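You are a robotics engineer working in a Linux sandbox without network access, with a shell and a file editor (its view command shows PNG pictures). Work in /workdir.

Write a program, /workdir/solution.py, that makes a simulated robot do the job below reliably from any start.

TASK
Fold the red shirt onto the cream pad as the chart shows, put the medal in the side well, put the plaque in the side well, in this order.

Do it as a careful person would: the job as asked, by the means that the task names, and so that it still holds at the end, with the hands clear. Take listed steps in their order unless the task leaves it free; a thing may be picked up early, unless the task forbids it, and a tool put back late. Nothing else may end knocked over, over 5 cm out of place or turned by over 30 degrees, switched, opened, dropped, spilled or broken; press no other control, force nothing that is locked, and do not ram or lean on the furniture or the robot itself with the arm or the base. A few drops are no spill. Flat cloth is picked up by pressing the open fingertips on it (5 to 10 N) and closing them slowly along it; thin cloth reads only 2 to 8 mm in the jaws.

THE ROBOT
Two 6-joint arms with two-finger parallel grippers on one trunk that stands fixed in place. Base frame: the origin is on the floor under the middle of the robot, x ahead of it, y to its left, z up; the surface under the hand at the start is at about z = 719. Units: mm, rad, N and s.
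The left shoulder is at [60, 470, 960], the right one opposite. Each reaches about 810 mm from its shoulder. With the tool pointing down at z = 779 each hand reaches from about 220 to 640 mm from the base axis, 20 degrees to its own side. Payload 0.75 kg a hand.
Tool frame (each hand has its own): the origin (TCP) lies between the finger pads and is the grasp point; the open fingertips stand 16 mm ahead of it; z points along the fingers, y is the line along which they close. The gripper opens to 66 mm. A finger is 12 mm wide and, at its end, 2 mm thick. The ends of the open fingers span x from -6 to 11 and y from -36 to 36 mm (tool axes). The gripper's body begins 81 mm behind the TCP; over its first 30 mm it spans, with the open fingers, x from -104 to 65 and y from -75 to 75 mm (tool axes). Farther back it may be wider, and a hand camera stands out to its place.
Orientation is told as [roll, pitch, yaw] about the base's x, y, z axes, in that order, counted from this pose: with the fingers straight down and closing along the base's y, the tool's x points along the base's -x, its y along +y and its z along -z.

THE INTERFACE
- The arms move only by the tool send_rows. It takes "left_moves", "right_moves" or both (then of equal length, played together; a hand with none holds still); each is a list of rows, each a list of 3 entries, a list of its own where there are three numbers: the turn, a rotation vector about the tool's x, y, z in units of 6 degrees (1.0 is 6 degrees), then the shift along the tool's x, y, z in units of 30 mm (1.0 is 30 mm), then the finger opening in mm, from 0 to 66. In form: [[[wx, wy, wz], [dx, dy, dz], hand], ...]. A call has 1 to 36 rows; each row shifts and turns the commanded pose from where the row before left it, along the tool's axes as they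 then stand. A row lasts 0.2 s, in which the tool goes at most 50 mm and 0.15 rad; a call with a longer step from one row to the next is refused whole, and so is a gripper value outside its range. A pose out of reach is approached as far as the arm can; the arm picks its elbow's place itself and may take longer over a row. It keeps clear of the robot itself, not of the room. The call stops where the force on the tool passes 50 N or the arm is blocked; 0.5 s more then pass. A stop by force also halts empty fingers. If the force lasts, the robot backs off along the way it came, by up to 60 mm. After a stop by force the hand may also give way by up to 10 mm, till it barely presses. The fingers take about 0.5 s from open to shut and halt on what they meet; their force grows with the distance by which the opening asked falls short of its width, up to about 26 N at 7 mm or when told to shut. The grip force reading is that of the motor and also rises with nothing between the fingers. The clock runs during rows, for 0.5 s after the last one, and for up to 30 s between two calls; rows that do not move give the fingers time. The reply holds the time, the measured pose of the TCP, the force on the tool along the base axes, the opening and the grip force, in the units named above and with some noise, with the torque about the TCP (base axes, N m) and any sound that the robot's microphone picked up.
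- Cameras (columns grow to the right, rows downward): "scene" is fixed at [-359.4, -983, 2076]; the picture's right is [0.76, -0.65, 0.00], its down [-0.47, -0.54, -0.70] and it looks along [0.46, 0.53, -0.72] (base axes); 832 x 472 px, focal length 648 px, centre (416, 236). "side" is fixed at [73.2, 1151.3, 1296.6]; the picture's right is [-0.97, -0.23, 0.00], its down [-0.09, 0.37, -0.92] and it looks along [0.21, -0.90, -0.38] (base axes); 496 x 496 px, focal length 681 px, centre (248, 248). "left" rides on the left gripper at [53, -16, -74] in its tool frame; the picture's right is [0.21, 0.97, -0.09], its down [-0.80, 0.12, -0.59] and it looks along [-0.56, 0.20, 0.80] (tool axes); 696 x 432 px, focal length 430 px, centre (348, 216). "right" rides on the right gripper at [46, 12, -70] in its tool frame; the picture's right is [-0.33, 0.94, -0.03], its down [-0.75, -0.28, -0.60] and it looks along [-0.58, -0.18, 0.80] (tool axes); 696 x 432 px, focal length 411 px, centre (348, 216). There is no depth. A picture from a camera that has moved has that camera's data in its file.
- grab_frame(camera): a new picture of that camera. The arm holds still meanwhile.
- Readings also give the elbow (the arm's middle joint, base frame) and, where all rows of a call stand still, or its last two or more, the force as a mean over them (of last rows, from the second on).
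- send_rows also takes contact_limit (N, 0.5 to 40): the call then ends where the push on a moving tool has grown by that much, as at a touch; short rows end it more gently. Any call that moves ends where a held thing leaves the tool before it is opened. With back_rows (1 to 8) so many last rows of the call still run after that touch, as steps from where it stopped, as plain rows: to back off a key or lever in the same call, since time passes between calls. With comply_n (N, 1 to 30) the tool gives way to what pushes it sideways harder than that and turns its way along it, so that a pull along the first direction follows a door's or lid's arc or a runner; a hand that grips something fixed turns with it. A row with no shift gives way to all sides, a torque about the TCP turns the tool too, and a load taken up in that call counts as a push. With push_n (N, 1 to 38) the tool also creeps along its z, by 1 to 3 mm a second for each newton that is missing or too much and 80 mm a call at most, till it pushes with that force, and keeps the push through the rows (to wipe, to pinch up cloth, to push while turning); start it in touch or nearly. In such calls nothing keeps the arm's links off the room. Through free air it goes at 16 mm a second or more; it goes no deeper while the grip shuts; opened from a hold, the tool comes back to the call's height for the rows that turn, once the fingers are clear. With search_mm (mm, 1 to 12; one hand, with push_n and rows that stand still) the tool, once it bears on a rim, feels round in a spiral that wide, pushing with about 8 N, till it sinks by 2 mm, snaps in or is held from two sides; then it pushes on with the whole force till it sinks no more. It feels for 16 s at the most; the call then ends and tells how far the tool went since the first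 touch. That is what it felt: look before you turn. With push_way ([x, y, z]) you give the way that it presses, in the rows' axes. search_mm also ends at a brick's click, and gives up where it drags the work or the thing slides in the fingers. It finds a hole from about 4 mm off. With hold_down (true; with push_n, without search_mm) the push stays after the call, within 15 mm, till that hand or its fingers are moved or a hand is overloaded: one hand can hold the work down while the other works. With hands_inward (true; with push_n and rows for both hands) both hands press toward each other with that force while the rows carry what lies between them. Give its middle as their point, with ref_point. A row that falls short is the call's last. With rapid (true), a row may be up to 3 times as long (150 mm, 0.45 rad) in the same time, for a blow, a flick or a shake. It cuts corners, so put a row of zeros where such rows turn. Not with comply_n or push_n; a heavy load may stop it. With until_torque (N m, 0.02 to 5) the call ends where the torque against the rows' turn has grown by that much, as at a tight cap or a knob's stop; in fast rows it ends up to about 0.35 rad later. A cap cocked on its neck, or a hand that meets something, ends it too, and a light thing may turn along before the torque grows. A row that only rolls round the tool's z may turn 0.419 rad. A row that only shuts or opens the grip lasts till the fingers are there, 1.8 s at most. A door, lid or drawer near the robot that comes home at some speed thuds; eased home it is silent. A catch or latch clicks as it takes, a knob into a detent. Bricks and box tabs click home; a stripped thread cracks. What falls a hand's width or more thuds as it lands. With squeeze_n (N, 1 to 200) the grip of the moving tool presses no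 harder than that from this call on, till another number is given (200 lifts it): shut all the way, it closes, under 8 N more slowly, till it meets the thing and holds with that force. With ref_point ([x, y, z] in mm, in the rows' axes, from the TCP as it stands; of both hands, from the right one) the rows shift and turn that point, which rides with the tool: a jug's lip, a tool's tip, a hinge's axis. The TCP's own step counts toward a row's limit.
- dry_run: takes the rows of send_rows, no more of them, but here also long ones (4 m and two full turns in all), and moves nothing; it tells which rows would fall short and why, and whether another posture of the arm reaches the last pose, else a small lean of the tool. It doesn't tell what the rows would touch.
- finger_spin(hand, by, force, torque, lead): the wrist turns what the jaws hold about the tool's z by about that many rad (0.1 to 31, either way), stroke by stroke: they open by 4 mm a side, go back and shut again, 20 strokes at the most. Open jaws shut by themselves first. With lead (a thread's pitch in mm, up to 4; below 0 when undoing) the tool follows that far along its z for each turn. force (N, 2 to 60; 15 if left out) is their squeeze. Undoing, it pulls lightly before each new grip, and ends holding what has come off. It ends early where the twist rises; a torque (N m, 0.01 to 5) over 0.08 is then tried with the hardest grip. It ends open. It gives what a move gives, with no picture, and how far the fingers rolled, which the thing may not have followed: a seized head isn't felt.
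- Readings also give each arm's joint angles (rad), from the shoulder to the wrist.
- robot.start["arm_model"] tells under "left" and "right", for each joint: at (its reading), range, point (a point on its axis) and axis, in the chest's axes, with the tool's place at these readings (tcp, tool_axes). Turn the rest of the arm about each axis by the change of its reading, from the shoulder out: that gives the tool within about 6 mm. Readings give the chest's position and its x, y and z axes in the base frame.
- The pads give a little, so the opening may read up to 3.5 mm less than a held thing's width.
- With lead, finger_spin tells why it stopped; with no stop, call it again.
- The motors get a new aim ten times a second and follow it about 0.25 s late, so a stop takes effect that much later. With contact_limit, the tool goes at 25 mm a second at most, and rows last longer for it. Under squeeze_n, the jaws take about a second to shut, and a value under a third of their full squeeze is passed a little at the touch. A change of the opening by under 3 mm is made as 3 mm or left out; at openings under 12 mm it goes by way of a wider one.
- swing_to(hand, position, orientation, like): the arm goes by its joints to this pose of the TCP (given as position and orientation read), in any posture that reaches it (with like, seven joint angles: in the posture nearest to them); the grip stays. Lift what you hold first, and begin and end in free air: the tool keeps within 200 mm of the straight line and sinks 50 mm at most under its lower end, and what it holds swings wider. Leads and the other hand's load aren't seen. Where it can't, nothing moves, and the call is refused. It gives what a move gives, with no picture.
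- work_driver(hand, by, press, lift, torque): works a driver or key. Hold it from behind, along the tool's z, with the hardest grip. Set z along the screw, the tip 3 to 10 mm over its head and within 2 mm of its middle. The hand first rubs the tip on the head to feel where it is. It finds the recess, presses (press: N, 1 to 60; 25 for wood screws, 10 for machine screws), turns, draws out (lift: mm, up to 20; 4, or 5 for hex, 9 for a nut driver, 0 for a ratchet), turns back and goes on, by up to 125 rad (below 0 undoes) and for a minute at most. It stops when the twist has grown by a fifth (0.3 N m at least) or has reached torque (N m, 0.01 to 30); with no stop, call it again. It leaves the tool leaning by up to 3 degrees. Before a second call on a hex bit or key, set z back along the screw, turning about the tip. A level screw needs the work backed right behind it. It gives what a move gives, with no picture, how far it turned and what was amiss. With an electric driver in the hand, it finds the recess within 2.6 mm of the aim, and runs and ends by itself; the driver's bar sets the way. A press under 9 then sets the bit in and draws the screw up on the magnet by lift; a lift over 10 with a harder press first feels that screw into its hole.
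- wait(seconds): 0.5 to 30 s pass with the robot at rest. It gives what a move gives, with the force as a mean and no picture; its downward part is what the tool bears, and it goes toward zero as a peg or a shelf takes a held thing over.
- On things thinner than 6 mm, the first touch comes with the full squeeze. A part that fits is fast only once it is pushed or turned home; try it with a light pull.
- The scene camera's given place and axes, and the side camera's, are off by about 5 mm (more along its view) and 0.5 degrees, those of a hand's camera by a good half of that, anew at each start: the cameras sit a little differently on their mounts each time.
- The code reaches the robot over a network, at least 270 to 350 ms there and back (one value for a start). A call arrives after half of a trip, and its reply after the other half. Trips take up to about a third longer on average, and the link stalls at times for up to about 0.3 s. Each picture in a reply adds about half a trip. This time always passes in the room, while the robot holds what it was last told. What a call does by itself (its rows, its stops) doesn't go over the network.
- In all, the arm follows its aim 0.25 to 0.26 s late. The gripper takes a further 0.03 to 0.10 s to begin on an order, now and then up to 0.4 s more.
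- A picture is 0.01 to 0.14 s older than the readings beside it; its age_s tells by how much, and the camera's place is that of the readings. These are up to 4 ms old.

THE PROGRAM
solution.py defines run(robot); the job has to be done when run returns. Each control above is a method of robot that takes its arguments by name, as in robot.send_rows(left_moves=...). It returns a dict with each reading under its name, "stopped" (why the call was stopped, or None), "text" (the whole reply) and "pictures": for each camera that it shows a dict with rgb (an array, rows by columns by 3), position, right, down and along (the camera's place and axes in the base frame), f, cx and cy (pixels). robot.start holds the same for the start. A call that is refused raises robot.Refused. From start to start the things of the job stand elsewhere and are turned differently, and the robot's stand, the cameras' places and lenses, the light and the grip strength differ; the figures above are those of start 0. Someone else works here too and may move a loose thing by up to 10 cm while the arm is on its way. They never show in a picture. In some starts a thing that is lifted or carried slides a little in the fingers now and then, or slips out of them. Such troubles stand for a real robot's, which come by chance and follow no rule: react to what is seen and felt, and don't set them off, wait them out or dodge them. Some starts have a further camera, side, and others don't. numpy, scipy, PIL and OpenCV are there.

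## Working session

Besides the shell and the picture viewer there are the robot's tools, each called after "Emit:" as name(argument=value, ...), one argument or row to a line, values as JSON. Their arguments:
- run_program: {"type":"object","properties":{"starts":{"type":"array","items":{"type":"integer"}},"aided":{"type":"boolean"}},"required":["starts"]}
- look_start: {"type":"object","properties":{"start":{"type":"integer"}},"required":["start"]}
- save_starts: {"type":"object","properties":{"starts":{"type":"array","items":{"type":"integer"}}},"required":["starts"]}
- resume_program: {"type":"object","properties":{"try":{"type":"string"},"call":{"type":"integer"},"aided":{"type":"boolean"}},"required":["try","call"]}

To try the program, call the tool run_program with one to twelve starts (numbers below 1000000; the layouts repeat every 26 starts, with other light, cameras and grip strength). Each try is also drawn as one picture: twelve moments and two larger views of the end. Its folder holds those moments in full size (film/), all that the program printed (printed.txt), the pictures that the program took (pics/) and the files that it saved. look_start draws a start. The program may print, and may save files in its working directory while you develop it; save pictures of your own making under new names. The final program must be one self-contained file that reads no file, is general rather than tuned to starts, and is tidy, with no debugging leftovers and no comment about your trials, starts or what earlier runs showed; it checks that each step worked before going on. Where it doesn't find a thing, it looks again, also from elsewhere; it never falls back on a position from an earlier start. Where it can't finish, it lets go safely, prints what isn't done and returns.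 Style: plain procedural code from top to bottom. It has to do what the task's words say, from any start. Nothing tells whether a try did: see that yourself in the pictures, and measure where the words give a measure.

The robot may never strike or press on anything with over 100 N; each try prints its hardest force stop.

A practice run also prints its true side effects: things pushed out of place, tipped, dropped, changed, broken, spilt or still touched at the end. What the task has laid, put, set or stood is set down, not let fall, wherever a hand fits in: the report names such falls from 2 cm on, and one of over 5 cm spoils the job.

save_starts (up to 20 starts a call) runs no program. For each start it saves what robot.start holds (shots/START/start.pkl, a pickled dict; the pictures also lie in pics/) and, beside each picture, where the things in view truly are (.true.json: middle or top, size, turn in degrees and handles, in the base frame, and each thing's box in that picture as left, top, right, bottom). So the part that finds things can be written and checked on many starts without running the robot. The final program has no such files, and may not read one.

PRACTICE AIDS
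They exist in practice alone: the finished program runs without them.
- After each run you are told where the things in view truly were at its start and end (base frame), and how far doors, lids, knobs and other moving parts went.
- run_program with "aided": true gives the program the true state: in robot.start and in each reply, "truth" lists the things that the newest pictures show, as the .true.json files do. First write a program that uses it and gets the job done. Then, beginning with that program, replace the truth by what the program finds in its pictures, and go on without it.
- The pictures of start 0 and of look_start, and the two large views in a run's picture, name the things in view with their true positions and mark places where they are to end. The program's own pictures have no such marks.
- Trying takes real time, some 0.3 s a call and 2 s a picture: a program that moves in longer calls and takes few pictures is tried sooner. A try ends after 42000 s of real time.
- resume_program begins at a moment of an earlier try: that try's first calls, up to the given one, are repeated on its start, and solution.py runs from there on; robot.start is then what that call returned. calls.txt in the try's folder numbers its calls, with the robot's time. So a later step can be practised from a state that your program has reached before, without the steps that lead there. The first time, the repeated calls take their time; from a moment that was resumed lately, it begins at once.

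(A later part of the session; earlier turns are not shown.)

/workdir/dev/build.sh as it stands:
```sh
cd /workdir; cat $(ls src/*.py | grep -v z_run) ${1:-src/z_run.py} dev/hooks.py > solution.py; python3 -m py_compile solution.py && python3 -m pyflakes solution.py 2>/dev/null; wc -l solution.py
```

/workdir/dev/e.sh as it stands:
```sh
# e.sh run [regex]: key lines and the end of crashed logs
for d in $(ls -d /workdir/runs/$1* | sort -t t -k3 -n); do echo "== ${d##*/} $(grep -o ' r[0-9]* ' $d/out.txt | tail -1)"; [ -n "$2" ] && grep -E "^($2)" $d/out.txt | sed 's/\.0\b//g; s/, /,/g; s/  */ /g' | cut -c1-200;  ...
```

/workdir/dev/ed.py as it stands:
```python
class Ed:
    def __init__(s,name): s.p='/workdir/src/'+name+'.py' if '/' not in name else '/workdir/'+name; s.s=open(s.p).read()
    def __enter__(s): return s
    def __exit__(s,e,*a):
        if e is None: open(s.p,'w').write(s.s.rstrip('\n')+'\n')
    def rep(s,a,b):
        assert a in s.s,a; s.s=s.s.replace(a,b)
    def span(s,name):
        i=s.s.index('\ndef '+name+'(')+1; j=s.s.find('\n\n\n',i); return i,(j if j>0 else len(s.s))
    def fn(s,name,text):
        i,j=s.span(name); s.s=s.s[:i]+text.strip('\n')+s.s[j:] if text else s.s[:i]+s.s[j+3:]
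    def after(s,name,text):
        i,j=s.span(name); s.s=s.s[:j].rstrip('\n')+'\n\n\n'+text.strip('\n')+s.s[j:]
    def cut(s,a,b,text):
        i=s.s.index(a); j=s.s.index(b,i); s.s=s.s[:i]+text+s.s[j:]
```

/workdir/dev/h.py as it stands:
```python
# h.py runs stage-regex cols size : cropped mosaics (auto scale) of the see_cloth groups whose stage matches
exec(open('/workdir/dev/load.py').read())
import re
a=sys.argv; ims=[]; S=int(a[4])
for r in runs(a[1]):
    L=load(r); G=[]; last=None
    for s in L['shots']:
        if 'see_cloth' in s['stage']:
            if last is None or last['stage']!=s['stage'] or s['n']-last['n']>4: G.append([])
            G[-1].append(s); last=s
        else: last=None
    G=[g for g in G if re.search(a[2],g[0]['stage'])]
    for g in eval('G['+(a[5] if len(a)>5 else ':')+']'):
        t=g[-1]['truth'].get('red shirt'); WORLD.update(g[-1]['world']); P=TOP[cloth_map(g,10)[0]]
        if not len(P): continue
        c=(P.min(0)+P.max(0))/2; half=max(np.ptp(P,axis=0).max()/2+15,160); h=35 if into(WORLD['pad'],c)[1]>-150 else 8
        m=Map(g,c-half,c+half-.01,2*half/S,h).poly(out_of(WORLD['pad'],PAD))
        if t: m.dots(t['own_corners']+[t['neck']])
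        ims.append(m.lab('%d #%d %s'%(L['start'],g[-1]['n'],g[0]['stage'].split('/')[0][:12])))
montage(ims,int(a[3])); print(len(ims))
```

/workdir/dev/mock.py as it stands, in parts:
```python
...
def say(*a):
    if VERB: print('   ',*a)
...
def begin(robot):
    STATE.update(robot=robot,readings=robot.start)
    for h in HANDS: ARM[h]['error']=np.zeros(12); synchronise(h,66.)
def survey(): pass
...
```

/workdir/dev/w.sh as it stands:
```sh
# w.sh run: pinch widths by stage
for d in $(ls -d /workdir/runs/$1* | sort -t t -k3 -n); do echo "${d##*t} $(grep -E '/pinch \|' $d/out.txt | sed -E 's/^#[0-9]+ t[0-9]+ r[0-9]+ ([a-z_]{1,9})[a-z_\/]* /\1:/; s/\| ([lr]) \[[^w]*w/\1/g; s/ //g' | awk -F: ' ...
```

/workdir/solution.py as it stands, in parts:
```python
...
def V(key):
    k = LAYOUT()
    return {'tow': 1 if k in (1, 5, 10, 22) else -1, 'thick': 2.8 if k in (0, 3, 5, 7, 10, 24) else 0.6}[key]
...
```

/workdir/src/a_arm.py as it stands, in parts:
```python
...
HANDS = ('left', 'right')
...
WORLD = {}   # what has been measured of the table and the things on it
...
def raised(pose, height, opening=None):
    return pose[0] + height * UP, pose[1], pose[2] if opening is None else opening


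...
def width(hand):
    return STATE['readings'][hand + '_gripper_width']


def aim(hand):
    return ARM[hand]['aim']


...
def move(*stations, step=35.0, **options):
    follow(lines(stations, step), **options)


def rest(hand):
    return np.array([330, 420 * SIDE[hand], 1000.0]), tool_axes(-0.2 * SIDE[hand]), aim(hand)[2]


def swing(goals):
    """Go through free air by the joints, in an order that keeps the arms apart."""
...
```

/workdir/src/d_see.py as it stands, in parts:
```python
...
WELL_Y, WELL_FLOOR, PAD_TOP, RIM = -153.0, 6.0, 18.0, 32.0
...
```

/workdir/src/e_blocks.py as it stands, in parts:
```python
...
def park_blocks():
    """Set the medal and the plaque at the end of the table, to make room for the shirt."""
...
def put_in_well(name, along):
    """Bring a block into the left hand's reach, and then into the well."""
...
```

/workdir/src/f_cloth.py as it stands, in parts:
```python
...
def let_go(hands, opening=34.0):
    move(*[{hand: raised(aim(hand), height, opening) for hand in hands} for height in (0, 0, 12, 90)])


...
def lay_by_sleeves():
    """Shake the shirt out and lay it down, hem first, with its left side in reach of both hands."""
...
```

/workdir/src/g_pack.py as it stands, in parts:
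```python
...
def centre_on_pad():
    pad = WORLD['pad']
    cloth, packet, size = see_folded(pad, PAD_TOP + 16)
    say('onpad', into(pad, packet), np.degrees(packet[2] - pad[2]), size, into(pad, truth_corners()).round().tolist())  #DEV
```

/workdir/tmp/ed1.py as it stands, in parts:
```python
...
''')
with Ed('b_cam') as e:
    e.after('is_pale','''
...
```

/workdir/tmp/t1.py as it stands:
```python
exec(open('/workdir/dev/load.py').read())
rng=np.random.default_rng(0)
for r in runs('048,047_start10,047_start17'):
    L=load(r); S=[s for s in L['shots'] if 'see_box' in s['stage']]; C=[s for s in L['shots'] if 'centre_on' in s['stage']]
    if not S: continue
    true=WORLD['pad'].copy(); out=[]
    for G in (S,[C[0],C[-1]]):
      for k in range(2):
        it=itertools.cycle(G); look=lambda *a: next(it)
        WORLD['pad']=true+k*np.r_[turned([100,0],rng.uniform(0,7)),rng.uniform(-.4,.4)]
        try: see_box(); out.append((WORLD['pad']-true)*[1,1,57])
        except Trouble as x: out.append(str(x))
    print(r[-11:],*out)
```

```bash
cd /workdir && grep -n "^def is_pale\|^def begin\|^def study\|^def rectangle\|^def camera_of" src/* && (head -1 tmp/ed1.py; sed -n '/^with Ed(.b_cam.)/,$p' tmp/ed1.py | sed "s/Ed('b_cam')/Ed('c_cal')/") > tmp/ed2.py && python3 tmp/ed2.py && cat > src/z_run.py <<'EOF'


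# ---------------------------------------------------------------- the job

def attempt(step, *arguments):
    """Do a step, and look anew if the shirt is moved while the hands are on their way."""
    for _ in range(3):
        try:
            return step(*arguments)
        except Moved:
            print('The shirt has moved: looking again.')
    return step(*arguments)


def fold_shirt():
    park_blocks()
    attempt(take_sleeves)
    frame = lay_by_sleeves()
    for step in (open_collar, fold_near_side, lay_across, fold_far_side, turn_strip, fold_in_half, bring_to_box):
        frame = attempt(step, frame)
    attempt(tow_onto_pad, frame)
    centre_on_pad()


def withdraw():
    """Lower and let go of whatever is held, and take the hands clear."""
    holding = [hand for hand in HANDS if aim(hand)[2] == 0 and width(hand) > 0.4]
    if holding:
        move({hand: raised(aim(hand), min(WORLD['z'] + RIM + 10 - aim(hand)[0][2], 0)) for hand in holding})
        let_go(holding, 66.0)
    move({hand: raised(aim(hand), max(WORLD['z'] + 110 - aim(hand)[0][2], 0), 66.0) for hand in HANDS})
    swing({hand: rest(hand) for hand in HANDS})


def run(robot):
    to_do = ['folding the shirt onto the pad', 'putting the medal in the well', 'putting the plaque in the well']
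    begin(robot)
    try:
        survey()
        fold_shirt()
        to_do.pop(0)
        put_in_well('medal', 50)
        to_do.pop(0)
        put_in_well('plaque', -45)
    except Trouble as trouble:
        print(f'Stopped because {trouble}. Not done: {", ".join(to_do)}.')
        say(traceback.format_exc())  #DEV
    try:
        withdraw()
    except Trouble as trouble:
        print(f'The hands may not be clear: {trouble}.')
EOF
python3 tmp/t1.py; time python3 dev/mock.py
```

```text
src/b_cam.py:9:def begin(robot):
src/c_cal.py:3:def camera_of(shot, error=None):
src/c_cal.py:51:def is_pale(shot):
src/c_cal.py:81:def study_fingers(hand, shots):
src/d_see.py:5:def rectangle(x0, x1, y0, y1):
047_start10 [-0.  0.  0.] [-0. -0.  0.] [ 0.2 -0.6  0.1] [ 0.2 -0.6  0.1]
047_start17 [ 0.  0. -0.] [-0. -0.  0.] [-0.1 -0.4  0.1] [-0.1 -0.4  0.1]
/048_start0 [-0. -0. -0.] [-0.  0.  0.] [-0.1 -1.7  0.1] [-0.1 -1.7  0.1]
/048_start1 [ 0. -0.  0.] [ 0. -0.  0.] [-1.   0.2 -0.1] [-1.   0.2 -0.1]
/048_start3 [-0. -0.  0.] [-0. -0.  0.] [-0.7 -0.3  0.2] [-0.7 -0.3  0.2]
/048_start5 [-0.  0.  0.] [-0.  0.  0.] [-0.3 -2.1  0.2] [-0.3 -2.1  0.2]
/048_start7 [ 0. -0. -0.] [ 0. -0. -0.] [-0.5 -1.   0.1] [-0.5 -1.   0.1]
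/048_start8 [ 0. -0. -0.] [-0. -0.  0.] [-0.4 -0.9  0. ] [-0.4 -0.9  0. ]
048_start12 [ 0.  0. -0.] [ 0.  0. -0.] [-0.3 -0.6  0. ] [-0.3 -0.6  0. ]
048_start20 [-0.  0.  0.] [-0. -0. -0.] [-0.8 -3.4  0.6] [-0.8 -3.4  0.6]
048_start22 [0. 0. 0.] [ 0. -0. -0.] [-0.  -0.   0.1] [-0.  -0.   0.1]
048_start24 [ 0.  0. -0.] [ 0.  0. -0.] [ 0.3  0.9 -0.1] [ 0.3  0.9 -0.1]
0 calls 156 rows 978 {}
1 calls 164 rows 1002 {}
2 calls 165 rows 1010 {}
3 calls 165 rows 979 {'turn_strip short left': -5}
5 calls 160 rows 1003 {}
7 calls 164 rows 1018 {}
10 calls 161 rows 1050 {}
17 calls 162 rows 1028 {'lay_by_sleeves short right': -22}
20 calls 155 rows 978 {'lay_by_sleeves short right': -48}
22 calls 165 rows 976 {'turn_strip short left': -7}
24 calls 165 rows 1023 {'lay_by_sleeves short right': -100}
25 calls 165 rows 994 {}
real	0m59.492s
user	0m59.514s
sys	0m0.236s
```

```bash
cd /workdir && cat > dev/final.sh <<'EOF'
cd /workdir; cat src/*.py | grep -v '#DEV$' > solution.py; python3 -m py_compile solution.py; grep -n "say(\|V('\|truth" solution.py; wc -l solution.py; awk 'length>130' solution.py | wc -l
EOF
sh dev/build.sh
```

```text
1420 solution.py
```

Emit:
run_program(
  starts=[262,264,266,269,271,273,274,275,276,278,10,17],
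  aided=true,
)

```text
start 262: the program ran to its end; ended at 482 s after 252 calls; force stops 0; side effects: none; picture: runs/049_start262/film.png
truly, at the start (base frame, mm): red shirt middle [407.0, -23.0, 748.0], its own corners (two of the hem, then the upper outer ends) [[352.0, -31.0, 729.0], [412.0, -19.0, 728.0], [421.0, -92.0, 727.0], [397.0, 100.0, 727.0]], the middle of its top edge [461.0, -2.0, 728.0], 22% lying open; medal middle [433.0, -235.0, 735.0], turned -121.0 degrees; side well top [485.0, 293.0, 732.0], turned -101.0 degrees; plaque middle [283.0, -255.0, 734.0], turned 167.0 degrees
truly, at the end (base frame, mm): red shirt middle [503.0, 454.0, 757.0], its own corners (two of the hem, then the upper outer ends) [[606.0, 471.0, 753.0], [595.0, 388.0, 755.0], [485.0, 379.0, 755.0], [502.0, 547.0, 745.0]], the middle of its top edge [604.0, 440.0, 753.0], 27% lying open; medal middle [533.0, 284.0, 741.0], turned -101.0 degrees; side well top [485.0, 296.0, 732.0], turned -101.0 degrees; plaque middle [438.0, 306.0, 740.0], turned 80.0 degrees; shadow box middle [506.0, 404.0, 742.0], turned -101.0 degrees; pad middle [514.0, 446.0, 740.0]; spray bottle trigger middle [597.0, -748.0, 1091.0], turned to -0.0 degrees (shut 0.0, open 20.0)
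truly, parts that move: spray bottle trigger turns from 0 (shut) to 20 (open) degrees: -0 at the start, -0 to -0 on the way, -0 at the end; white frame strut turns from 0 (shut) to 38 (open) degrees: 38.4 at the start, 38.4 to 38.4 on the way, 38.4 at the end

start 264: the program ran to its end; ended at 464 s after 251 calls; force stops 0; side effects: none; picture: runs/049_start264/film.png
truly, at the start (base frame, mm): red shirt middle [380.0, 11.0, 743.0], its own corners (two of the hem, then the upper outer ends) [[325.0, 7.0, 724.0], [386.0, 15.0, 723.0], [389.0, -58.0, 722.0], [379.0, 135.0, 723.0]], the middle of its top edge [436.0, 28.0, 723.0], 22% lying open; medal middle [336.0, -367.0, 730.0], turned -87.0 degrees; side well top [343.0, 331.0, 727.0], turned -86.0 degrees; plaque middle [427.0, -358.0, 730.0], turned -157.0 degrees
truly, at the end (base frame, mm): red shirt middle [327.0, 492.0, 751.0], its own corners (two of the hem, then the upper outer ends) [[417.0, 538.0, 749.0], [433.0, 437.0, 750.0], [307.0, 507.0, 744.0], [364.0, 472.0, 751.0]], the middle of its top edge [431.0, 507.0, 749.0], 28% lying open; medal middle [392.0, 335.0, 736.0], turned 4.0 degrees; side well top [343.0, 334.0, 727.0], turned -86.0 degrees; plaque middle [297.0, 333.0, 736.0], turned -86.0 degrees; shadow box middle [335.0, 444.0, 737.0], turned -86.0 degrees; pad middle [331.0, 486.0, 735.0]; large picture frame middle [641.0, 479.0, 729.0], turned 96.0 degrees; grey frame glass middle [641.0, 479.0, 728.0], turned 96.0 degrees; spotted backing board middle [641.0, 479.0, 726.0], turned 96.0 degrees
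truly, parts that move: spray bottle trigger turns from 0 (shut) to 20 (open) degrees: -0 at the start, -0 to -0 on the way, -0 at the end; white frame strut turns from 0 (shut) to 38 (open) degrees: 38.4 at the start, 38.4 to 38.4 on the way, 38.4 at the end

start 266: the program ran to its end; ended at 519 s after 270 calls; force stops 0; side effects: none; picture: runs/049_start266/film.png
truly, at the start (base frame, mm): red shirt middle [445.0, 117.0, 748.0], its own corners (two of the hem, then the upper outer ends) [[394.0, 96.0, 729.0], [450.0, 123.0, 728.0], [475.0, 53.0, 727.0], [407.0, 234.0, 727.0]], the middle of its top edge [493.0, 150.0, 728.0], 22% lying open; medal middle [609.0, -136.0, 736.0], turned -73.0 degrees; side well top [348.0, 410.0, 732.0], turned -85.0 degrees; plaque middle [501.0, -168.0, 734.0], turned 25.0 degrees; shadow box middle [339.0, 520.0, 742.0], turned -85.0 degrees
truly, at the end (base frame, mm): red shirt middle [326.0, 552.0, 758.0], its own corners (two of the hem, then the upper outer ends) [[448.0, 582.0, 762.0], [423.0, 543.0, 752.0], [321.0, 550.0, 749.0], [345.0, 507.0, 760.0]], the middle of its top edge [417.0, 584.0, 754.0], 27% lying open; medal middle [397.0, 415.0, 742.0], turned -172.0 degrees; side well top [348.0, 411.0, 732.0], turned -86.0 degrees; plaque middle [302.0, 408.0, 740.0], turned -86.0 degrees; shadow box middle [339.0, 521.0, 742.0], turned -86.0 degrees; pad middle [336.0, 564.0, 740.0]
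truly, parts that move: white frame strut turns from 0 (shut) to 38 (open) degrees: 38.4 at the start, 38.4 to 38.4 on the way, 38.4 at the end

start 269: the program ran to its end; ended at 505 s after 273 calls; force stops 0; side effects: none; picture: runs/049_start269/film.png
truly, at the start (base frame, mm): red shirt middle [448.0, 23.0, 733.0], its own corners (two of the hem, then the upper outer ends) [[412.0, -20.0, 714.0], [449.0, 30.0, 712.0], [504.0, -19.0, 712.0], [359.0, 108.0, 712.0]], the middle of its top edge [474.0, 74.0, 713.0], 22% lying open; medal middle [395.0, -269.0, 721.0], turned -99.0 degrees; side well top [452.0, 256.0, 717.0], turned -85.0 degrees; plaque middle [561.0, -321.0, 719.0], turned 158.0 degrees
truly, at the end (base frame, mm): red shirt middle [423.0, 412.0, 742.0], its own corners (two of the hem, then the upper outer ends) [[537.0, 449.0, 739.0], [523.0, 362.0, 735.0], [426.0, 480.0, 741.0], [439.0, 388.0, 740.0]], the middle of its top edge [525.0, 414.0, 736.0], 27% lying open; medal middle [510.0, 264.0, 727.0], turned 5.0 degrees; side well top [452.0, 258.0, 717.0], turned -86.0 degrees; plaque middle [407.0, 255.0, 725.0], turned 95.0 degrees; pad middle [439.0, 411.0, 725.0]; shadow box middle [443.0, 368.0, 727.0], turned -86.0 degrees
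truly, parts that move: white frame strut turns from 0 (shut) to 38 (open) degrees: 38.4 at the start, 38.4 to 38.4 on the way, 38.4 at the end
Carrying the plaque: a move was stopped in row 7 (right hand): the held thing left the tool; the commanded pose is now the measured one
Carrying the medal: a move was stopped in row 8 (right hand): the held thing left the tool; the commanded pose is now the measured one

start 271: the program ran to its end; ended at 503 s after 249 calls; force stops 0; side effects: none; picture: runs/049_start271/film.png
truly, at the start (base frame, mm): red shirt middle [326.0, -104.0, 743.0], its own corners (two of the hem, then the upper outer ends) [[280.0, -134.0, 724.0], [329.0, -97.0, 723.0], [368.0, -160.0, 722.0], [266.0, 4.0, 723.0]], the middle of its top edge [366.0, -62.0, 723.0], 22% lying open; medal middle [304.0, -270.0, 731.0], turned -99.0 degrees; side well top [435.0, 284.0, 727.0], turned -97.0 degrees; plaque middle [424.0, -330.0, 729.0], turned 145.0 degrees; shadow box middle [448.0, 393.0, 737.0], turned -97.0 degrees
truly, at the end (base frame, mm): red shirt middle [437.0, 437.0, 751.0], its own corners (two of the hem, then the upper outer ends) [[553.0, 471.0, 753.0], [550.0, 368.0, 750.0], [438.0, 467.0, 755.0], [463.0, 410.0, 751.0]], the middle of its top edge [527.0, 414.0, 745.0], 30% lying open; medal middle [488.0, 278.0, 737.0], turned -97.0 degrees; side well top [435.0, 285.0, 727.0], turned -97.0 degrees; plaque middle [391.0, 292.0, 735.0], turned 83.0 degrees; pad middle [453.0, 437.0, 735.0]; shadow box middle [448.0, 395.0, 737.0], turned -97.0 degrees
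truly, parts that move: white frame strut turns from 0 (shut) to 38 (open) degrees: 38.4 at the start, 38.4 to 38.4 on the way, 38.4 at the end

start 273: the program ran to its end; ended at 485 s after 240 calls; force stops 0; side effects: none; picture: runs/049_start273/film.png
truly, at the start (base frame, mm): red shirt middle [410.0, -79.0, 743.0], its own corners (two of the hem, then the upper outer ends) [[378.0, -124.0, 724.0], [411.0, -71.0, 723.0], [469.0, -116.0, 723.0], [315.0, 0.0, 723.0]], the middle of its top edge [433.0, -25.0, 723.0], 22% lying open; medal middle [380.0, -294.0, 731.0], turned -61.0 degrees; side well top [365.0, 305.0, 728.0], turned -81.0 degrees; plaque middle [498.0, -309.0, 731.0], turned 19.0 degrees; shadow box middle [348.0, 414.0, 738.0], turned -81.0 degrees
truly, at the end (base frame, mm): red shirt middle [342.0, 452.0, 751.0], its own corners (two of the hem, then the upper outer ends) [[440.0, 509.0, 750.0], [455.0, 433.0, 752.0], [348.0, 358.0, 753.0], [375.0, 441.0, 751.0]], the middle of its top edge [434.0, 463.0, 746.0], 27% lying open; medal middle [411.0, 315.0, 737.0], turned 8.0 degrees; side well top [363.0, 306.0, 728.0], turned -81.0 degrees; plaque middle [315.0, 300.0, 737.0], turned -81.0 degrees; pad middle [340.0, 458.0, 736.0]; shadow box middle [347.0, 415.0, 738.0], turned -81.0 degrees; large picture frame middle [612.0, 511.0, 729.0], turned 100.0 degrees; grey frame glass middle [612.0, 511.0, 728.0], turned 100.0 degrees; spotted backing board middle [612.0, 511.0, 726.0], turned 100.0 degrees
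truly, parts that move: white frame strut turns from 0 (shut) to 38 (open) degrees: 38.3 at the start, 38.3 to 38.3 on the way, 38.3 at the end

start 274: the program ran to its end; ended at 489 s after 259 calls; force stops 0; side effects: none; picture: runs/049_start274/film.png
truly, at the start (base frame, mm): red shirt middle [363.0, -75.0, 742.0], its own corners (two of the hem, then the upper outer ends) [[312.0, -96.0, 723.0], [368.0, -70.0, 722.0], [393.0, -139.0, 721.0], [325.0, 42.0, 721.0]], the middle of its top edge [411.0, -43.0, 722.0], 22% lying open; medal middle [281.0, -328.0, 729.0], turned -106.0 degrees; side well top [342.0, 272.0, 726.0], turned -87.0 degrees; plaque middle [407.0, -362.0, 728.0], turned -106.0 degrees
truly, at the end (base frame, mm): red shirt middle [330.0, 429.0, 749.0], its own corners (two of the hem, then the upper outer ends) [[425.0, 455.0, 747.0], [442.0, 376.0, 745.0], [313.0, 452.0, 746.0], [377.0, 411.0, 750.0]], the middle of its top edge [430.0, 425.0, 746.0], 27% lying open; medal middle [389.0, 279.0, 735.0], turned -88.0 degrees; side well top [341.0, 275.0, 726.0], turned -88.0 degrees; plaque middle [294.0, 274.0, 734.0], turned -87.0 degrees; pad middle [335.0, 427.0, 734.0]; shadow box middle [336.0, 385.0, 736.0], turned -88.0 degrees; large picture frame middle [638.0, 419.0, 727.0], turned 92.0 degrees; grey frame glass middle [638.0, 419.0, 726.0], turned 92.0 degrees; spotted backing board middle [638.0, 419.0, 724.0], turned 92.0 degrees; spray bottle middle [573.0, -799.0, 995.0], turned 7.0 degrees
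truly, parts that move: white frame strut turns from 0 (shut) to 38 (open) degrees: 38.4 at the start, 38.4 to 38.4 on the way, 38.4 at the end

start 275: the program ran to its end; ended at 470 s after 239 calls; force stops 0; side effects: none; picture: runs/049_start275/film.png
truly, at the start (base frame, mm): red shirt middle [347.0, -97.0, 732.0], its own corners (two of the hem, then the upper outer ends) [[296.0, -119.0, 713.0], [351.0, -92.0, 712.0], [378.0, -161.0, 711.0], [308.0, 19.0, 712.0]], the middle of its top edge [394.0, -64.0, 712.0], 22% lying open; medal middle [306.0, -320.0, 720.0], turned -64.0 degrees; side well top [366.0, 268.0, 716.0], turned -99.0 degrees; plaque middle [422.0, -371.0, 718.0], turned 28.0 degrees; folding chart middle [853.0, -254.0, 843.0], turned -95.0 degrees
truly, at the end (base frame, mm): red shirt middle [396.0, 425.0, 739.0], its own corners (two of the hem, then the upper outer ends) [[500.0, 470.0, 738.0], [492.0, 385.0, 739.0], [382.0, 378.0, 737.0], [427.0, 399.0, 748.0]], the middle of its top edge [495.0, 427.0, 736.0], 27% lying open; medal middle [418.0, 264.0, 726.0], turned -9.0 degrees; side well top [366.0, 269.0, 716.0], turned -99.0 degrees; plaque middle [318.0, 278.0, 724.0], turned 82.0 degrees; pad middle [391.0, 420.0, 724.0]; shadow box middle [384.0, 378.0, 726.0], turned -99.0 degrees
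truly, parts that move: white frame strut turns from 0 (shut) to 38 (open) degrees: 38.4 at the start, 38.4 to 38.4 on the way, 38.4 at the end

start 276: the program ran to its end; ended at 483 s after 246 calls; force stops 0; side effects: none; picture: runs/049_start276/film.png
truly, at the start (base frame, mm): red shirt middle [462.0, 2.0, 749.0], its own corners (two of the hem, then the upper outer ends) [[413.0, -24.0, 730.0], [466.0, 8.0, 729.0], [499.0, -58.0, 728.0], [412.0, 114.0, 728.0]], the middle of its top edge [506.0, 39.0, 729.0], 22% lying open; medal middle [363.0, -279.0, 737.0], turned -119.0 degrees; side well top [475.0, 309.0, 733.0], turned -95.0 degrees; plaque middle [519.0, -271.0, 736.0], turned -77.0 degrees
truly, at the end (base frame, mm): red shirt middle [486.0, 460.0, 758.0], its own corners (two of the hem, then the upper outer ends) [[597.0, 495.0, 758.0], [590.0, 405.0, 752.0], [501.0, 416.0, 756.0], [511.0, 428.0, 769.0]], the middle of its top edge [580.0, 448.0, 753.0], 28% lying open; medal middle [528.0, 307.0, 743.0], turned -95.0 degrees; side well top [475.0, 309.0, 733.0], turned -95.0 degrees; plaque middle [433.0, 314.0, 742.0], turned -95.0 degrees; shadow box middle [485.0, 419.0, 743.0], turned -95.0 degrees; pad middle [489.0, 462.0, 741.0]; spray bottle middle [646.0, -724.0, 1002.0], turned -62.0 degrees
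truly, parts that move: white frame strut turns from 0 (shut) to 38 (open) degrees: 38.4 at the start, 38.4 to 38.4 on the way, 38.4 at the end

start 278: the program ran to its end; ended at 532 s after 271 calls; force stops 0; side effects: none; picture: runs/049_start278/film.png
truly, at the start (base frame, mm): red shirt middle [459.0, 51.0, 742.0], its own corners (two of the hem, then the upper outer ends) [[407.0, 31.0, 723.0], [463.0, 57.0, 721.0], [487.0, -13.0, 721.0], [423.0, 169.0, 721.0]], the middle of its top edge [507.0, 83.0, 722.0], 22% lying open; medal middle [453.0, -220.0, 729.0], turned -133.0 degrees; side well top [437.0, 300.0, 726.0], turned -82.0 degrees; plaque middle [556.0, -277.0, 729.0], turned 9.0 degrees; shadow box middle [422.0, 410.0, 736.0], turned -82.0 degrees; pad middle [416.0, 453.0, 734.0]
truly, at the end (base frame, mm): red shirt middle [403.0, 459.0, 750.0], its own corners (two of the hem, then the upper outer ends) [[490.0, 484.0, 752.0], [511.0, 417.0, 747.0], [390.0, 461.0, 748.0], [456.0, 442.0, 757.0]], the middle of its top edge [508.0, 479.0, 748.0], 29% lying open; medal middle [485.0, 310.0, 735.0], turned -82.0 degrees; side well top [437.0, 302.0, 726.0], turned -82.0 degrees; plaque middle [384.0, 298.0, 735.0], turned -81.0 degrees; pad middle [416.0, 455.0, 734.0]; shadow box middle [422.0, 412.0, 736.0], turned -82.0 degrees
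truly, parts that move: white frame strut turns from 0 (shut) to 38 (open) degrees: 38.3 at the start, 38.3 to 38.3 on the way, 38.3 at the end
Carrying the medal: a move was stopped in row 6 (right hand): the held thing left the tool; the commanded pose is now the measured one
Carrying the medal: a move was stopped in row 12 (right hand): the held thing left the tool; the commanded pose is now the measured one

start 10: the program ran to its end; ended at 516 s after 262 calls; force stops 0; side effects: none; picture: runs/049_start10/film.png
truly, at the start (base frame, mm): red shirt middle [467.0, 54.0, 734.0], its own corners (two of the hem, then the upper outer ends) [[420.0, 24.0, 715.0], [470.0, 60.0, 714.0], [507.0, -3.0, 713.0], [408.0, 162.0, 714.0]], the middle of its top edge [507.0, 94.0, 714.0], 22% lying open; medal middle [409.0, -233.0, 723.0], turned -64.0 degrees; side well top [412.0, 411.0, 718.0], turned -70.0 degrees; plaque middle [588.0, -181.0, 721.0], turned 99.0 degrees; shadow box middle [374.0, 514.0, 728.0], turned -70.0 degrees; pad middle [359.0, 555.0, 726.0]
truly, at the end (base frame, mm): red shirt middle [357.0, 554.0, 743.0], its own corners (two of the hem, then the upper outer ends) [[268.0, 612.0, 740.0], [400.0, 652.0, 741.0], [385.0, 521.0, 741.0], [367.0, 604.0, 748.0]], the middle of its top edge [344.0, 661.0, 732.0], 26% lying open; medal middle [456.0, 429.0, 729.0], turned 21.0 degrees; side well top [410.0, 411.0, 718.0], turned -70.0 degrees; plaque middle [361.0, 395.0, 727.0], turned -70.0 degrees; shadow box middle [372.0, 515.0, 728.0], turned -70.0 degrees; pad middle [358.0, 555.0, 726.0]
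truly, parts that move: spray bottle trigger turns from 0 (shut) to 20 (open) degrees: -0 at the start, -0 to -0 on the way, -0 at the end; white frame strut turns from 0 (shut) to 38 (open) degrees: 38.4 at the start, 38.4 to 38.4 on the way, 38.4 at the end

start 17: the program ran to its end; ended at 490 s after 254 calls; force stops 0; side effects: none; picture: runs/049_start17/film.png
truly, at the start (base frame, mm): red shirt middle [491.0, 34.0, 747.0], its own corners (two of the hem, then the upper outer ends) [[458.0, -11.0, 728.0], [492.0, 41.0, 727.0], [550.0, -4.0, 726.0], [397.0, 113.0, 727.0]], the middle of its top edge [514.0, 87.0, 727.0], 22% lying open; medal middle [444.0, -271.0, 736.0], turned -47.0 degrees; side well top [402.0, 383.0, 731.0], turned -73.0 degrees; plaque middle [649.0, -212.0, 734.0], turned 84.0 degrees
truly, at the end (base frame, mm): red shirt middle [349.0, 535.0, 755.0], its own corners (two of the hem, then the upper outer ends) [[423.0, 585.0, 753.0], [457.0, 539.0, 746.0], [308.0, 615.0, 749.0], [406.0, 524.0, 758.0]], the middle of its top edge [463.0, 559.0, 750.0], 28% lying open; medal middle [447.0, 398.0, 742.0], turned 17.0 degrees; side well top [402.0, 383.0, 731.0], turned -73.0 degrees; plaque middle [359.0, 370.0, 740.0], turned -72.0 degrees; shadow box middle [370.0, 489.0, 741.0], turned -73.0 degrees; pad middle [358.0, 530.0, 739.0]
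truly, parts that move: spray bottle trigger turns from 0 (shut) to 20 (open) degrees: -0 at the start, -0 to -0 on the way, -0 at the end; white frame strut turns from 0 (shut) to 38 (open) degrees: 38.4 at the start, 38.4 to 38.4 on the way, 38.4 at the end
```

```bash
cd /workdir; ls -d runs/049*; sh dev/w.sh 049; sh dev/e.sh 049 'hem|square|packet|held|onpad'; python3 dev/h.py 049 'fold_far|fold_in|tow|centre' 8 235
```

```text
runs/049_start10
runs/049_start17
runs/049_start262
runs/049_start264
runs/049_start266
runs/049_start269
runs/049_start271
runs/049_start273
runs/049_start274
runs/049_start275
runs/049_start276
runs/049_start278
10  take_slee:l2.1>r3.0 fold_near:l2.7r1.2 lay_acros:l2.7r3.3>l3.3 fold_far_:l2.1r1.8 fold_in_h:l3.3r2.1 tow_onto_:l3.3>l2.1>l3.0
17  take_slee:l2.3>r2.5 fold_near:l2.2r2.0 lay_acros:l4.7r3.2 fold_far_:l2.5r3.4 fold_in_h:l4.0r2.9 tow_onto_:l6.5
262  take_slee:l2.6>r2.6 fold_near:l2.2r2.6 lay_acros:l3.7r3.7 fold_far_:l3.1r2.4 fold_in_h:l4.6r3.3 tow_onto_:l5.3
264  take_slee:l2.7>r3.1 fold_near:l2.0r2.0 lay_acros:l3.4r3.4 fold_far_:l2.4r3.1 fold_in_h:l2.0r3.7 tow_onto_:l7.5
266  take_slee:l2.6>r2.3 fold_near:l2.0r3.0 lay_acros:l4.0r5.3 fold_far_:l2.6r2.0 fold_in_h:l2.6r4.0 tow_onto_:l4.3>l2.3>l2.3
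269  take_slee:l2.4>r2.4 fold_near:l1.2r1.8 lay_acros:l2.1r3.6>l2.7>l4.5 fold_far_:l2.1r2.7 fold_in_h:l1.8r2.4 tow_onto_:l6.3
271  take_slee:l2.9>r2.4 fold_near:l2.2r1.3 lay_acros:l3.7r4.0 fold_far_:l2.4r2.4 fold_in_h:l2.6r2.6 tow_onto_:l5.9
273  take_slee:l2.6>r2.6 fold_near:l2.1r2.6 lay_acros:l3.9r3.9 fold_far_:l2.9r2.9 fold_in_h:l3.1r3.1 tow_onto_:l8.3
274  take_slee:l2.7>r3.0 fold_near:l2.1r1.5 lay_acros:l4.9r3.2 fold_far_:l2.7r2.5 fold_in_h:l2.3r2.9 tow_onto_:l6.3
275  take_slee:l2.7>r2.3 fold_near:l2.0r1.8 lay_acros:l4.1r3.8 fold_far_:l2.5r2.2 fold_in_h:l2.5r3.2 tow_onto_:l5.6
276  take_slee:l2.2>r3.1 fold_near:l1.7r2.8 lay_acros:l3.9r3.9 fold_far_:l2.5r2.5 fold_in_h:l2.8r3.6 tow_onto_:l7.0
278  take_slee:l1.8>r2.6 fold_near:l0.0r2.6>l2.9 lay_acros:l3.5r3.5 fold_far_:l2.9r1.9 fold_in_h:l2.1r3.0 tow_onto_:l7.2
== 049_start10  r 
hem 10 back -310 height 130.02022148974334 held [[-177,78],[-202,-78]] [[21,54],[31,-24],[-195,3],[-205,-20],[-229,-29]]
square [450.91 -59.68 0.86] [185.77 175.89] [[85,44],[97,-37],[-30,-12],[43,-25],[81,-38]]
square [541.81 -3.66 -0.54] [183.67 185.13] [[-44,84],[42,94],[12,-32],[29,40],[40,88]]
packet [542.27 -4.03 -0.57] [180.61 184.35] [[-47,83],[38,95],[13,-31],[27,41],[36,89]]
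held [-88.1 67.8] start [ -25.1 -482.23]
onpad [3.47 4.06] -4.010704565915728 [182.06 201.14] [[-66,84],[71,77],[12,-41],[23,43],[21,104]]
== 049_start17  r 
hem -40 back -365 height 135.16571118340536 held [[-181,70],[-207,-66]] [[-33,17],[-28,-23],[-193,49],[-244,-51],[-272,-38]]
square [468.87 -67.91 0.85] [210.79 167.46] [[77,37],[85,-5],[-28,85],[52,-35],[114,-29]]
square [516.01 -40.75 0.36] [208.79 169.55] [[77,40],[87,-2],[-28,89],[54,-33],[114,-26]]
packet [516.02 -40.15 0.38] [208.69 167.8 ] [[78,38],[87,-4],[-26,89],[53,-35],[113,-29]]
held [-91.05 73.16] start [-104.04 -530.07]
onpad [-0.81 6.66] 3.4377467707849805 [204.54 179.55] [[79,36],[98,-17],[-23,98],[45,-17],[110,0]]
== 049_start262  r 
hem 25 back -270 height 156.71021342471008 held [[-179,78],[-198,-80]] [[41,42],[44,-37],[-95,-57],[-106,87],[-182,2]]
square [457.52 -56.26 0.97] [202.75 184.64] [[93,28],[90,-42],[-16,-70],[-14,100],[98,-12]]
square [441.39 -51.67 0.23] [203.06 181.31] [[94,35],[95,-40],[-12,-70],[-17,99],[103,-10]]
square [440.69 -44.71 -0.4 ] [202.99 181.99] [[96,34],[95,-41],[-11,-70],[-15,101],[103,-11]]
packet [440.76 -44.9 -0.4 ] [202.74 182.77] [[95,34],[95,-41],[-11,-70],[-15,101],[103,-11]]
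held [-88.58 93.99] start [ -42.91 -395.37]
onpad [-11.47 3.88] -0.5729577951307856 [203.68 192.45] [[89,35],[94,-47],[-12,-77],[-27,91],[93,6]]
== 049_start264  r 
hem 35 back -295 height 129.2419022285387 held [[-186,80],[-202,-79]] [[51,24],[43,-51],[-158,10],[-181,-45],[-209,-22]]
square [479.91 -76.98 0.86] [203.84 184.68] [[94,36],[88,-39],[-25,23],[31,-25],[106,-9]]
square [438.44 -87. 0.03] [204.7 184.37] [[94,38],[85,-41],[-26,22],[28,-25],[103,-10]]
packet [438.79 -87.6 0.01] [203.72 184.15] [[93,40],[86,-39],[-26,22],[28,-24],[103,-7]]
held [-92.48 81.73] start [ -23.5 -496.13]
onpad [-2.98 5.81] 2.864788975654157 [203.36 198.63] [[82,48],[91,-55],[-30,24],[25,-15],[94,15]]
== 049_start266  r 
hem -10 back -340 height 115.4570295149974 held [[-185,79],[-191,-76]] [[20,24],[-8,-19],[-180,1],[-237,-50],[-252,21]]
square [473.7 -59.23 0.98] [202.12 169.28] [[113,21],[85,-10],[-16,2],[9,-41],[89,17]]
square [445.22 -67.59 -0.26] [203.75 169.15] [[109,24],[84,-8],[-19,1],[6,-44],[86,18]]
packet [444.73 -66.96 -0.25] [204.15 169.16] [[110,22],[84,-9],[-18,0],[7,-45],[87,16]]
held [-89.53 81.18] start [ -1.6 -533.36]
onpad [-3.29 -8.62] -8.594366926962318 [209.92 178.81] [[108,13],[81,-24],[-20,-10],[1,-55],[77,18]]
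== 049_start269  r 
hem 25 back -310 height 124.45040393260558 held [[-183,74],[-206,-72]] [[54,42],[32,-35],[-166,61],[-191,-31],[-223,-20]]
square [481.1 -71.77 0.87] [206.84 170.01] [[110,56],[85,-29],[-2,77],[12,-25],[103,-16]]
square [483. -73. 0.] [205.99 169.98] [[101,62],[79,-26],[-7,78],[7,-25],[99,-16]]
packet [483. -73.01 0. ] [206. 169.99] [[101,62],[79,-26],[-7,78],[7,-25],[99,-16]]
held [-89.82 75.86] start [ -82.51 -402.5 ]
onpad [-14.99 -5.42] -7.44845133670067 [208.32 183.06] [[89,38],[69,-48],[-19,76],[-13,-17],[75,4]]
== 049_start271  r 
hem 35 back -290 height 128.1445075621225 held [[-180,88],[-202,-80]] [[61,47],[63,-34],[-168,29],[-186,-29],[-203,-20]]
square [471.09 -70.69 0.92] [205.21 184.02] [[106,47],[103,-43],[-11,28],[22,-36],[94,-30]]
square [461.47 -69.24 0.09] [204.73 183.12] [[108,49],[108,-40],[-9,30],[20,-38],[91,-32]]
square [459.84 -65.48 -0.18] [206.84 183.39] [[109,51],[108,-39],[-9,31],[19,-38],[81,-35]]
packet [460.06 -65.59 -0.18] [206.38 182.58] [[108,51],[108,-39],[-9,31],[19,-38],[81,-35]]
held [-87.73 89.98] start [ -11.44 -409.07]
onpad [-7.95 -5.64] 0.5729577951308619 [213.45 201.56] [[97,44],[107,-59],[-16,27],[16,-27],[79,-15]]
== 049_start273  r 
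hem 20 back -285 height 145.4714293624498 held [[-177,85],[-200,-79]] [[52,42],[42,-39],[-155,-85],[-180,-23],[-198,-9]]
square [461.93 -65.48 0.92] [192.27 175.57] [[103,43],[94,-35],[-11,-87],[24,-19],[86,-18]]
square [462. -63.96 0. ] [195.96 172.13] [[103,43],[93,-36],[-17,-88],[20,-21],[88,-21]]
packet [462.02 -63.04 0. ] [196.01 173.99] [[103,42],[93,-37],[-17,-89],[20,-22],[88,-22]]
held [-82.79 72.05] start [ -30.83 -454.86]
onpad [ 6.69 -6.56] 3.81666561775622e-14 [201.49 189.11] [[103,36],[107,-41],[-10,-100],[29,-23],[91,-8]]
== 049_start274  r 
hem 35 back -295 height 124.54243334914277 held [[-182,82],[-202,-77]] [[54,22],[57,-56],[-156,24],[-186,-29],[-211,-23]]
square [471.51 -66.62 0.84] [195.93 173.77] [[97,28],[98,-40],[-16,21],[48,-26],[101,-22]]
square [429.78 -72.69 0.21] [195.94 175.17] [[100,34],[105,-34],[-14,22],[50,-21],[104,-17]]
square [422.62 -73.79 0.14] [195.49 176.18] [[102,33],[107,-35],[-11,25],[49,-22],[104,-20]]
packet [422.63 -73.9 0.15] [194.33 174.65] [[102,32],[106,-36],[-11,25],[49,-23],[103,-21]]
held [-85.17 82.38] start [ -19.71 -436.65]
onpad [-3.28 -1.34] 2.2918311805233333 [197.19 197.19] [[99,21],[113,-57],[-13,24],[48,-20],[102,-9]]
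== 049_start275  r 
hem 40 back -280 height 124.68181288904431 held [[-182,89],[-192,-84]] [[61,49],[49,-37],[-152,-45],[-180,-30],[-191,7]]
square [465.8 -63.4 0.91] [197.48 183.48] [[95,48],[83,-31],[-25,-42],[25,-28],[94,-4]]
square [375.87 -41.53 -0.4 ] [198.4 182.23] [[98,47],[87,-36],[-24,-45],[26,-33],[98,-7]]
packet [376.26 -41.48 -0.41] [198.08 181.62] [[97,48],[87,-35],[-24,-46],[26,-33],[97,-7]]
held [-88.75 86.64] start [ -6.84 -358.75]
onpad [7.6 7.56] 7.448451336700747 [194.39 196.57] [[98,66],[104,-20],[-3,-44],[38,-15],[100,22]]
== 049_start276  r 
hem 10 back -305 height 143.12154338108664 held [[-183,81],[-202,-81]] [[24,48],[23,-31],[-133,-43],[-199,-38],[-218,-11]]
square [466.65 -69.78 0.92] [199.15 186.8 ] [[99,51],[97,-29],[11,-36],[24,-35],[97,-9]]
square [469.26 -65.08 -0.22] [201.73 185.26] [[100,49],[98,-30],[11,-38],[25,-37],[97,-13]]
packet [469.17 -65. -0.23] [202.64 185.79] [[100,50],[98,-29],[12,-38],[25,-37],[97,-12]]
held [-84.05 82.29] start [ -44.53 -440.34]
onpad [-1.7 -1.98] -2.8647889756540805 [208.19 188.2 ] [[103,42],[104,-49],[14,-45],[23,-33],[90,-7]]
== 049_start278  r 
hem 5 back -310 height 142.3256462982833 held [[-188,84],[-196,-80]] [[18,23],[28,-38],[-146,6],[-186,-32],[-225,-7]]
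square [465.74 -69.11 0.86] [209.39 186.92] [[85,25],[99,-31],[-19,12],[48,-22],[109,2]]
square [494.27 -66.79 -0.12] [213.61 189.01] [[79,25],[92,-31],[-26,13],[41,-22],[104,3]]
packet [495.13 -67.07 -0.12] [213.84 187.94] [[78,25],[91,-31],[-27,13],[40,-22],[103,3]]
held [-91.29 90.68] start [ -57.75 -416.96]
onpad [-10.43 5.6 ] 3.81666561775622e-14 [209.23 200.82] [[71,24],[83,-45],[-32,14],[31,-13],[88,17]]
48
```

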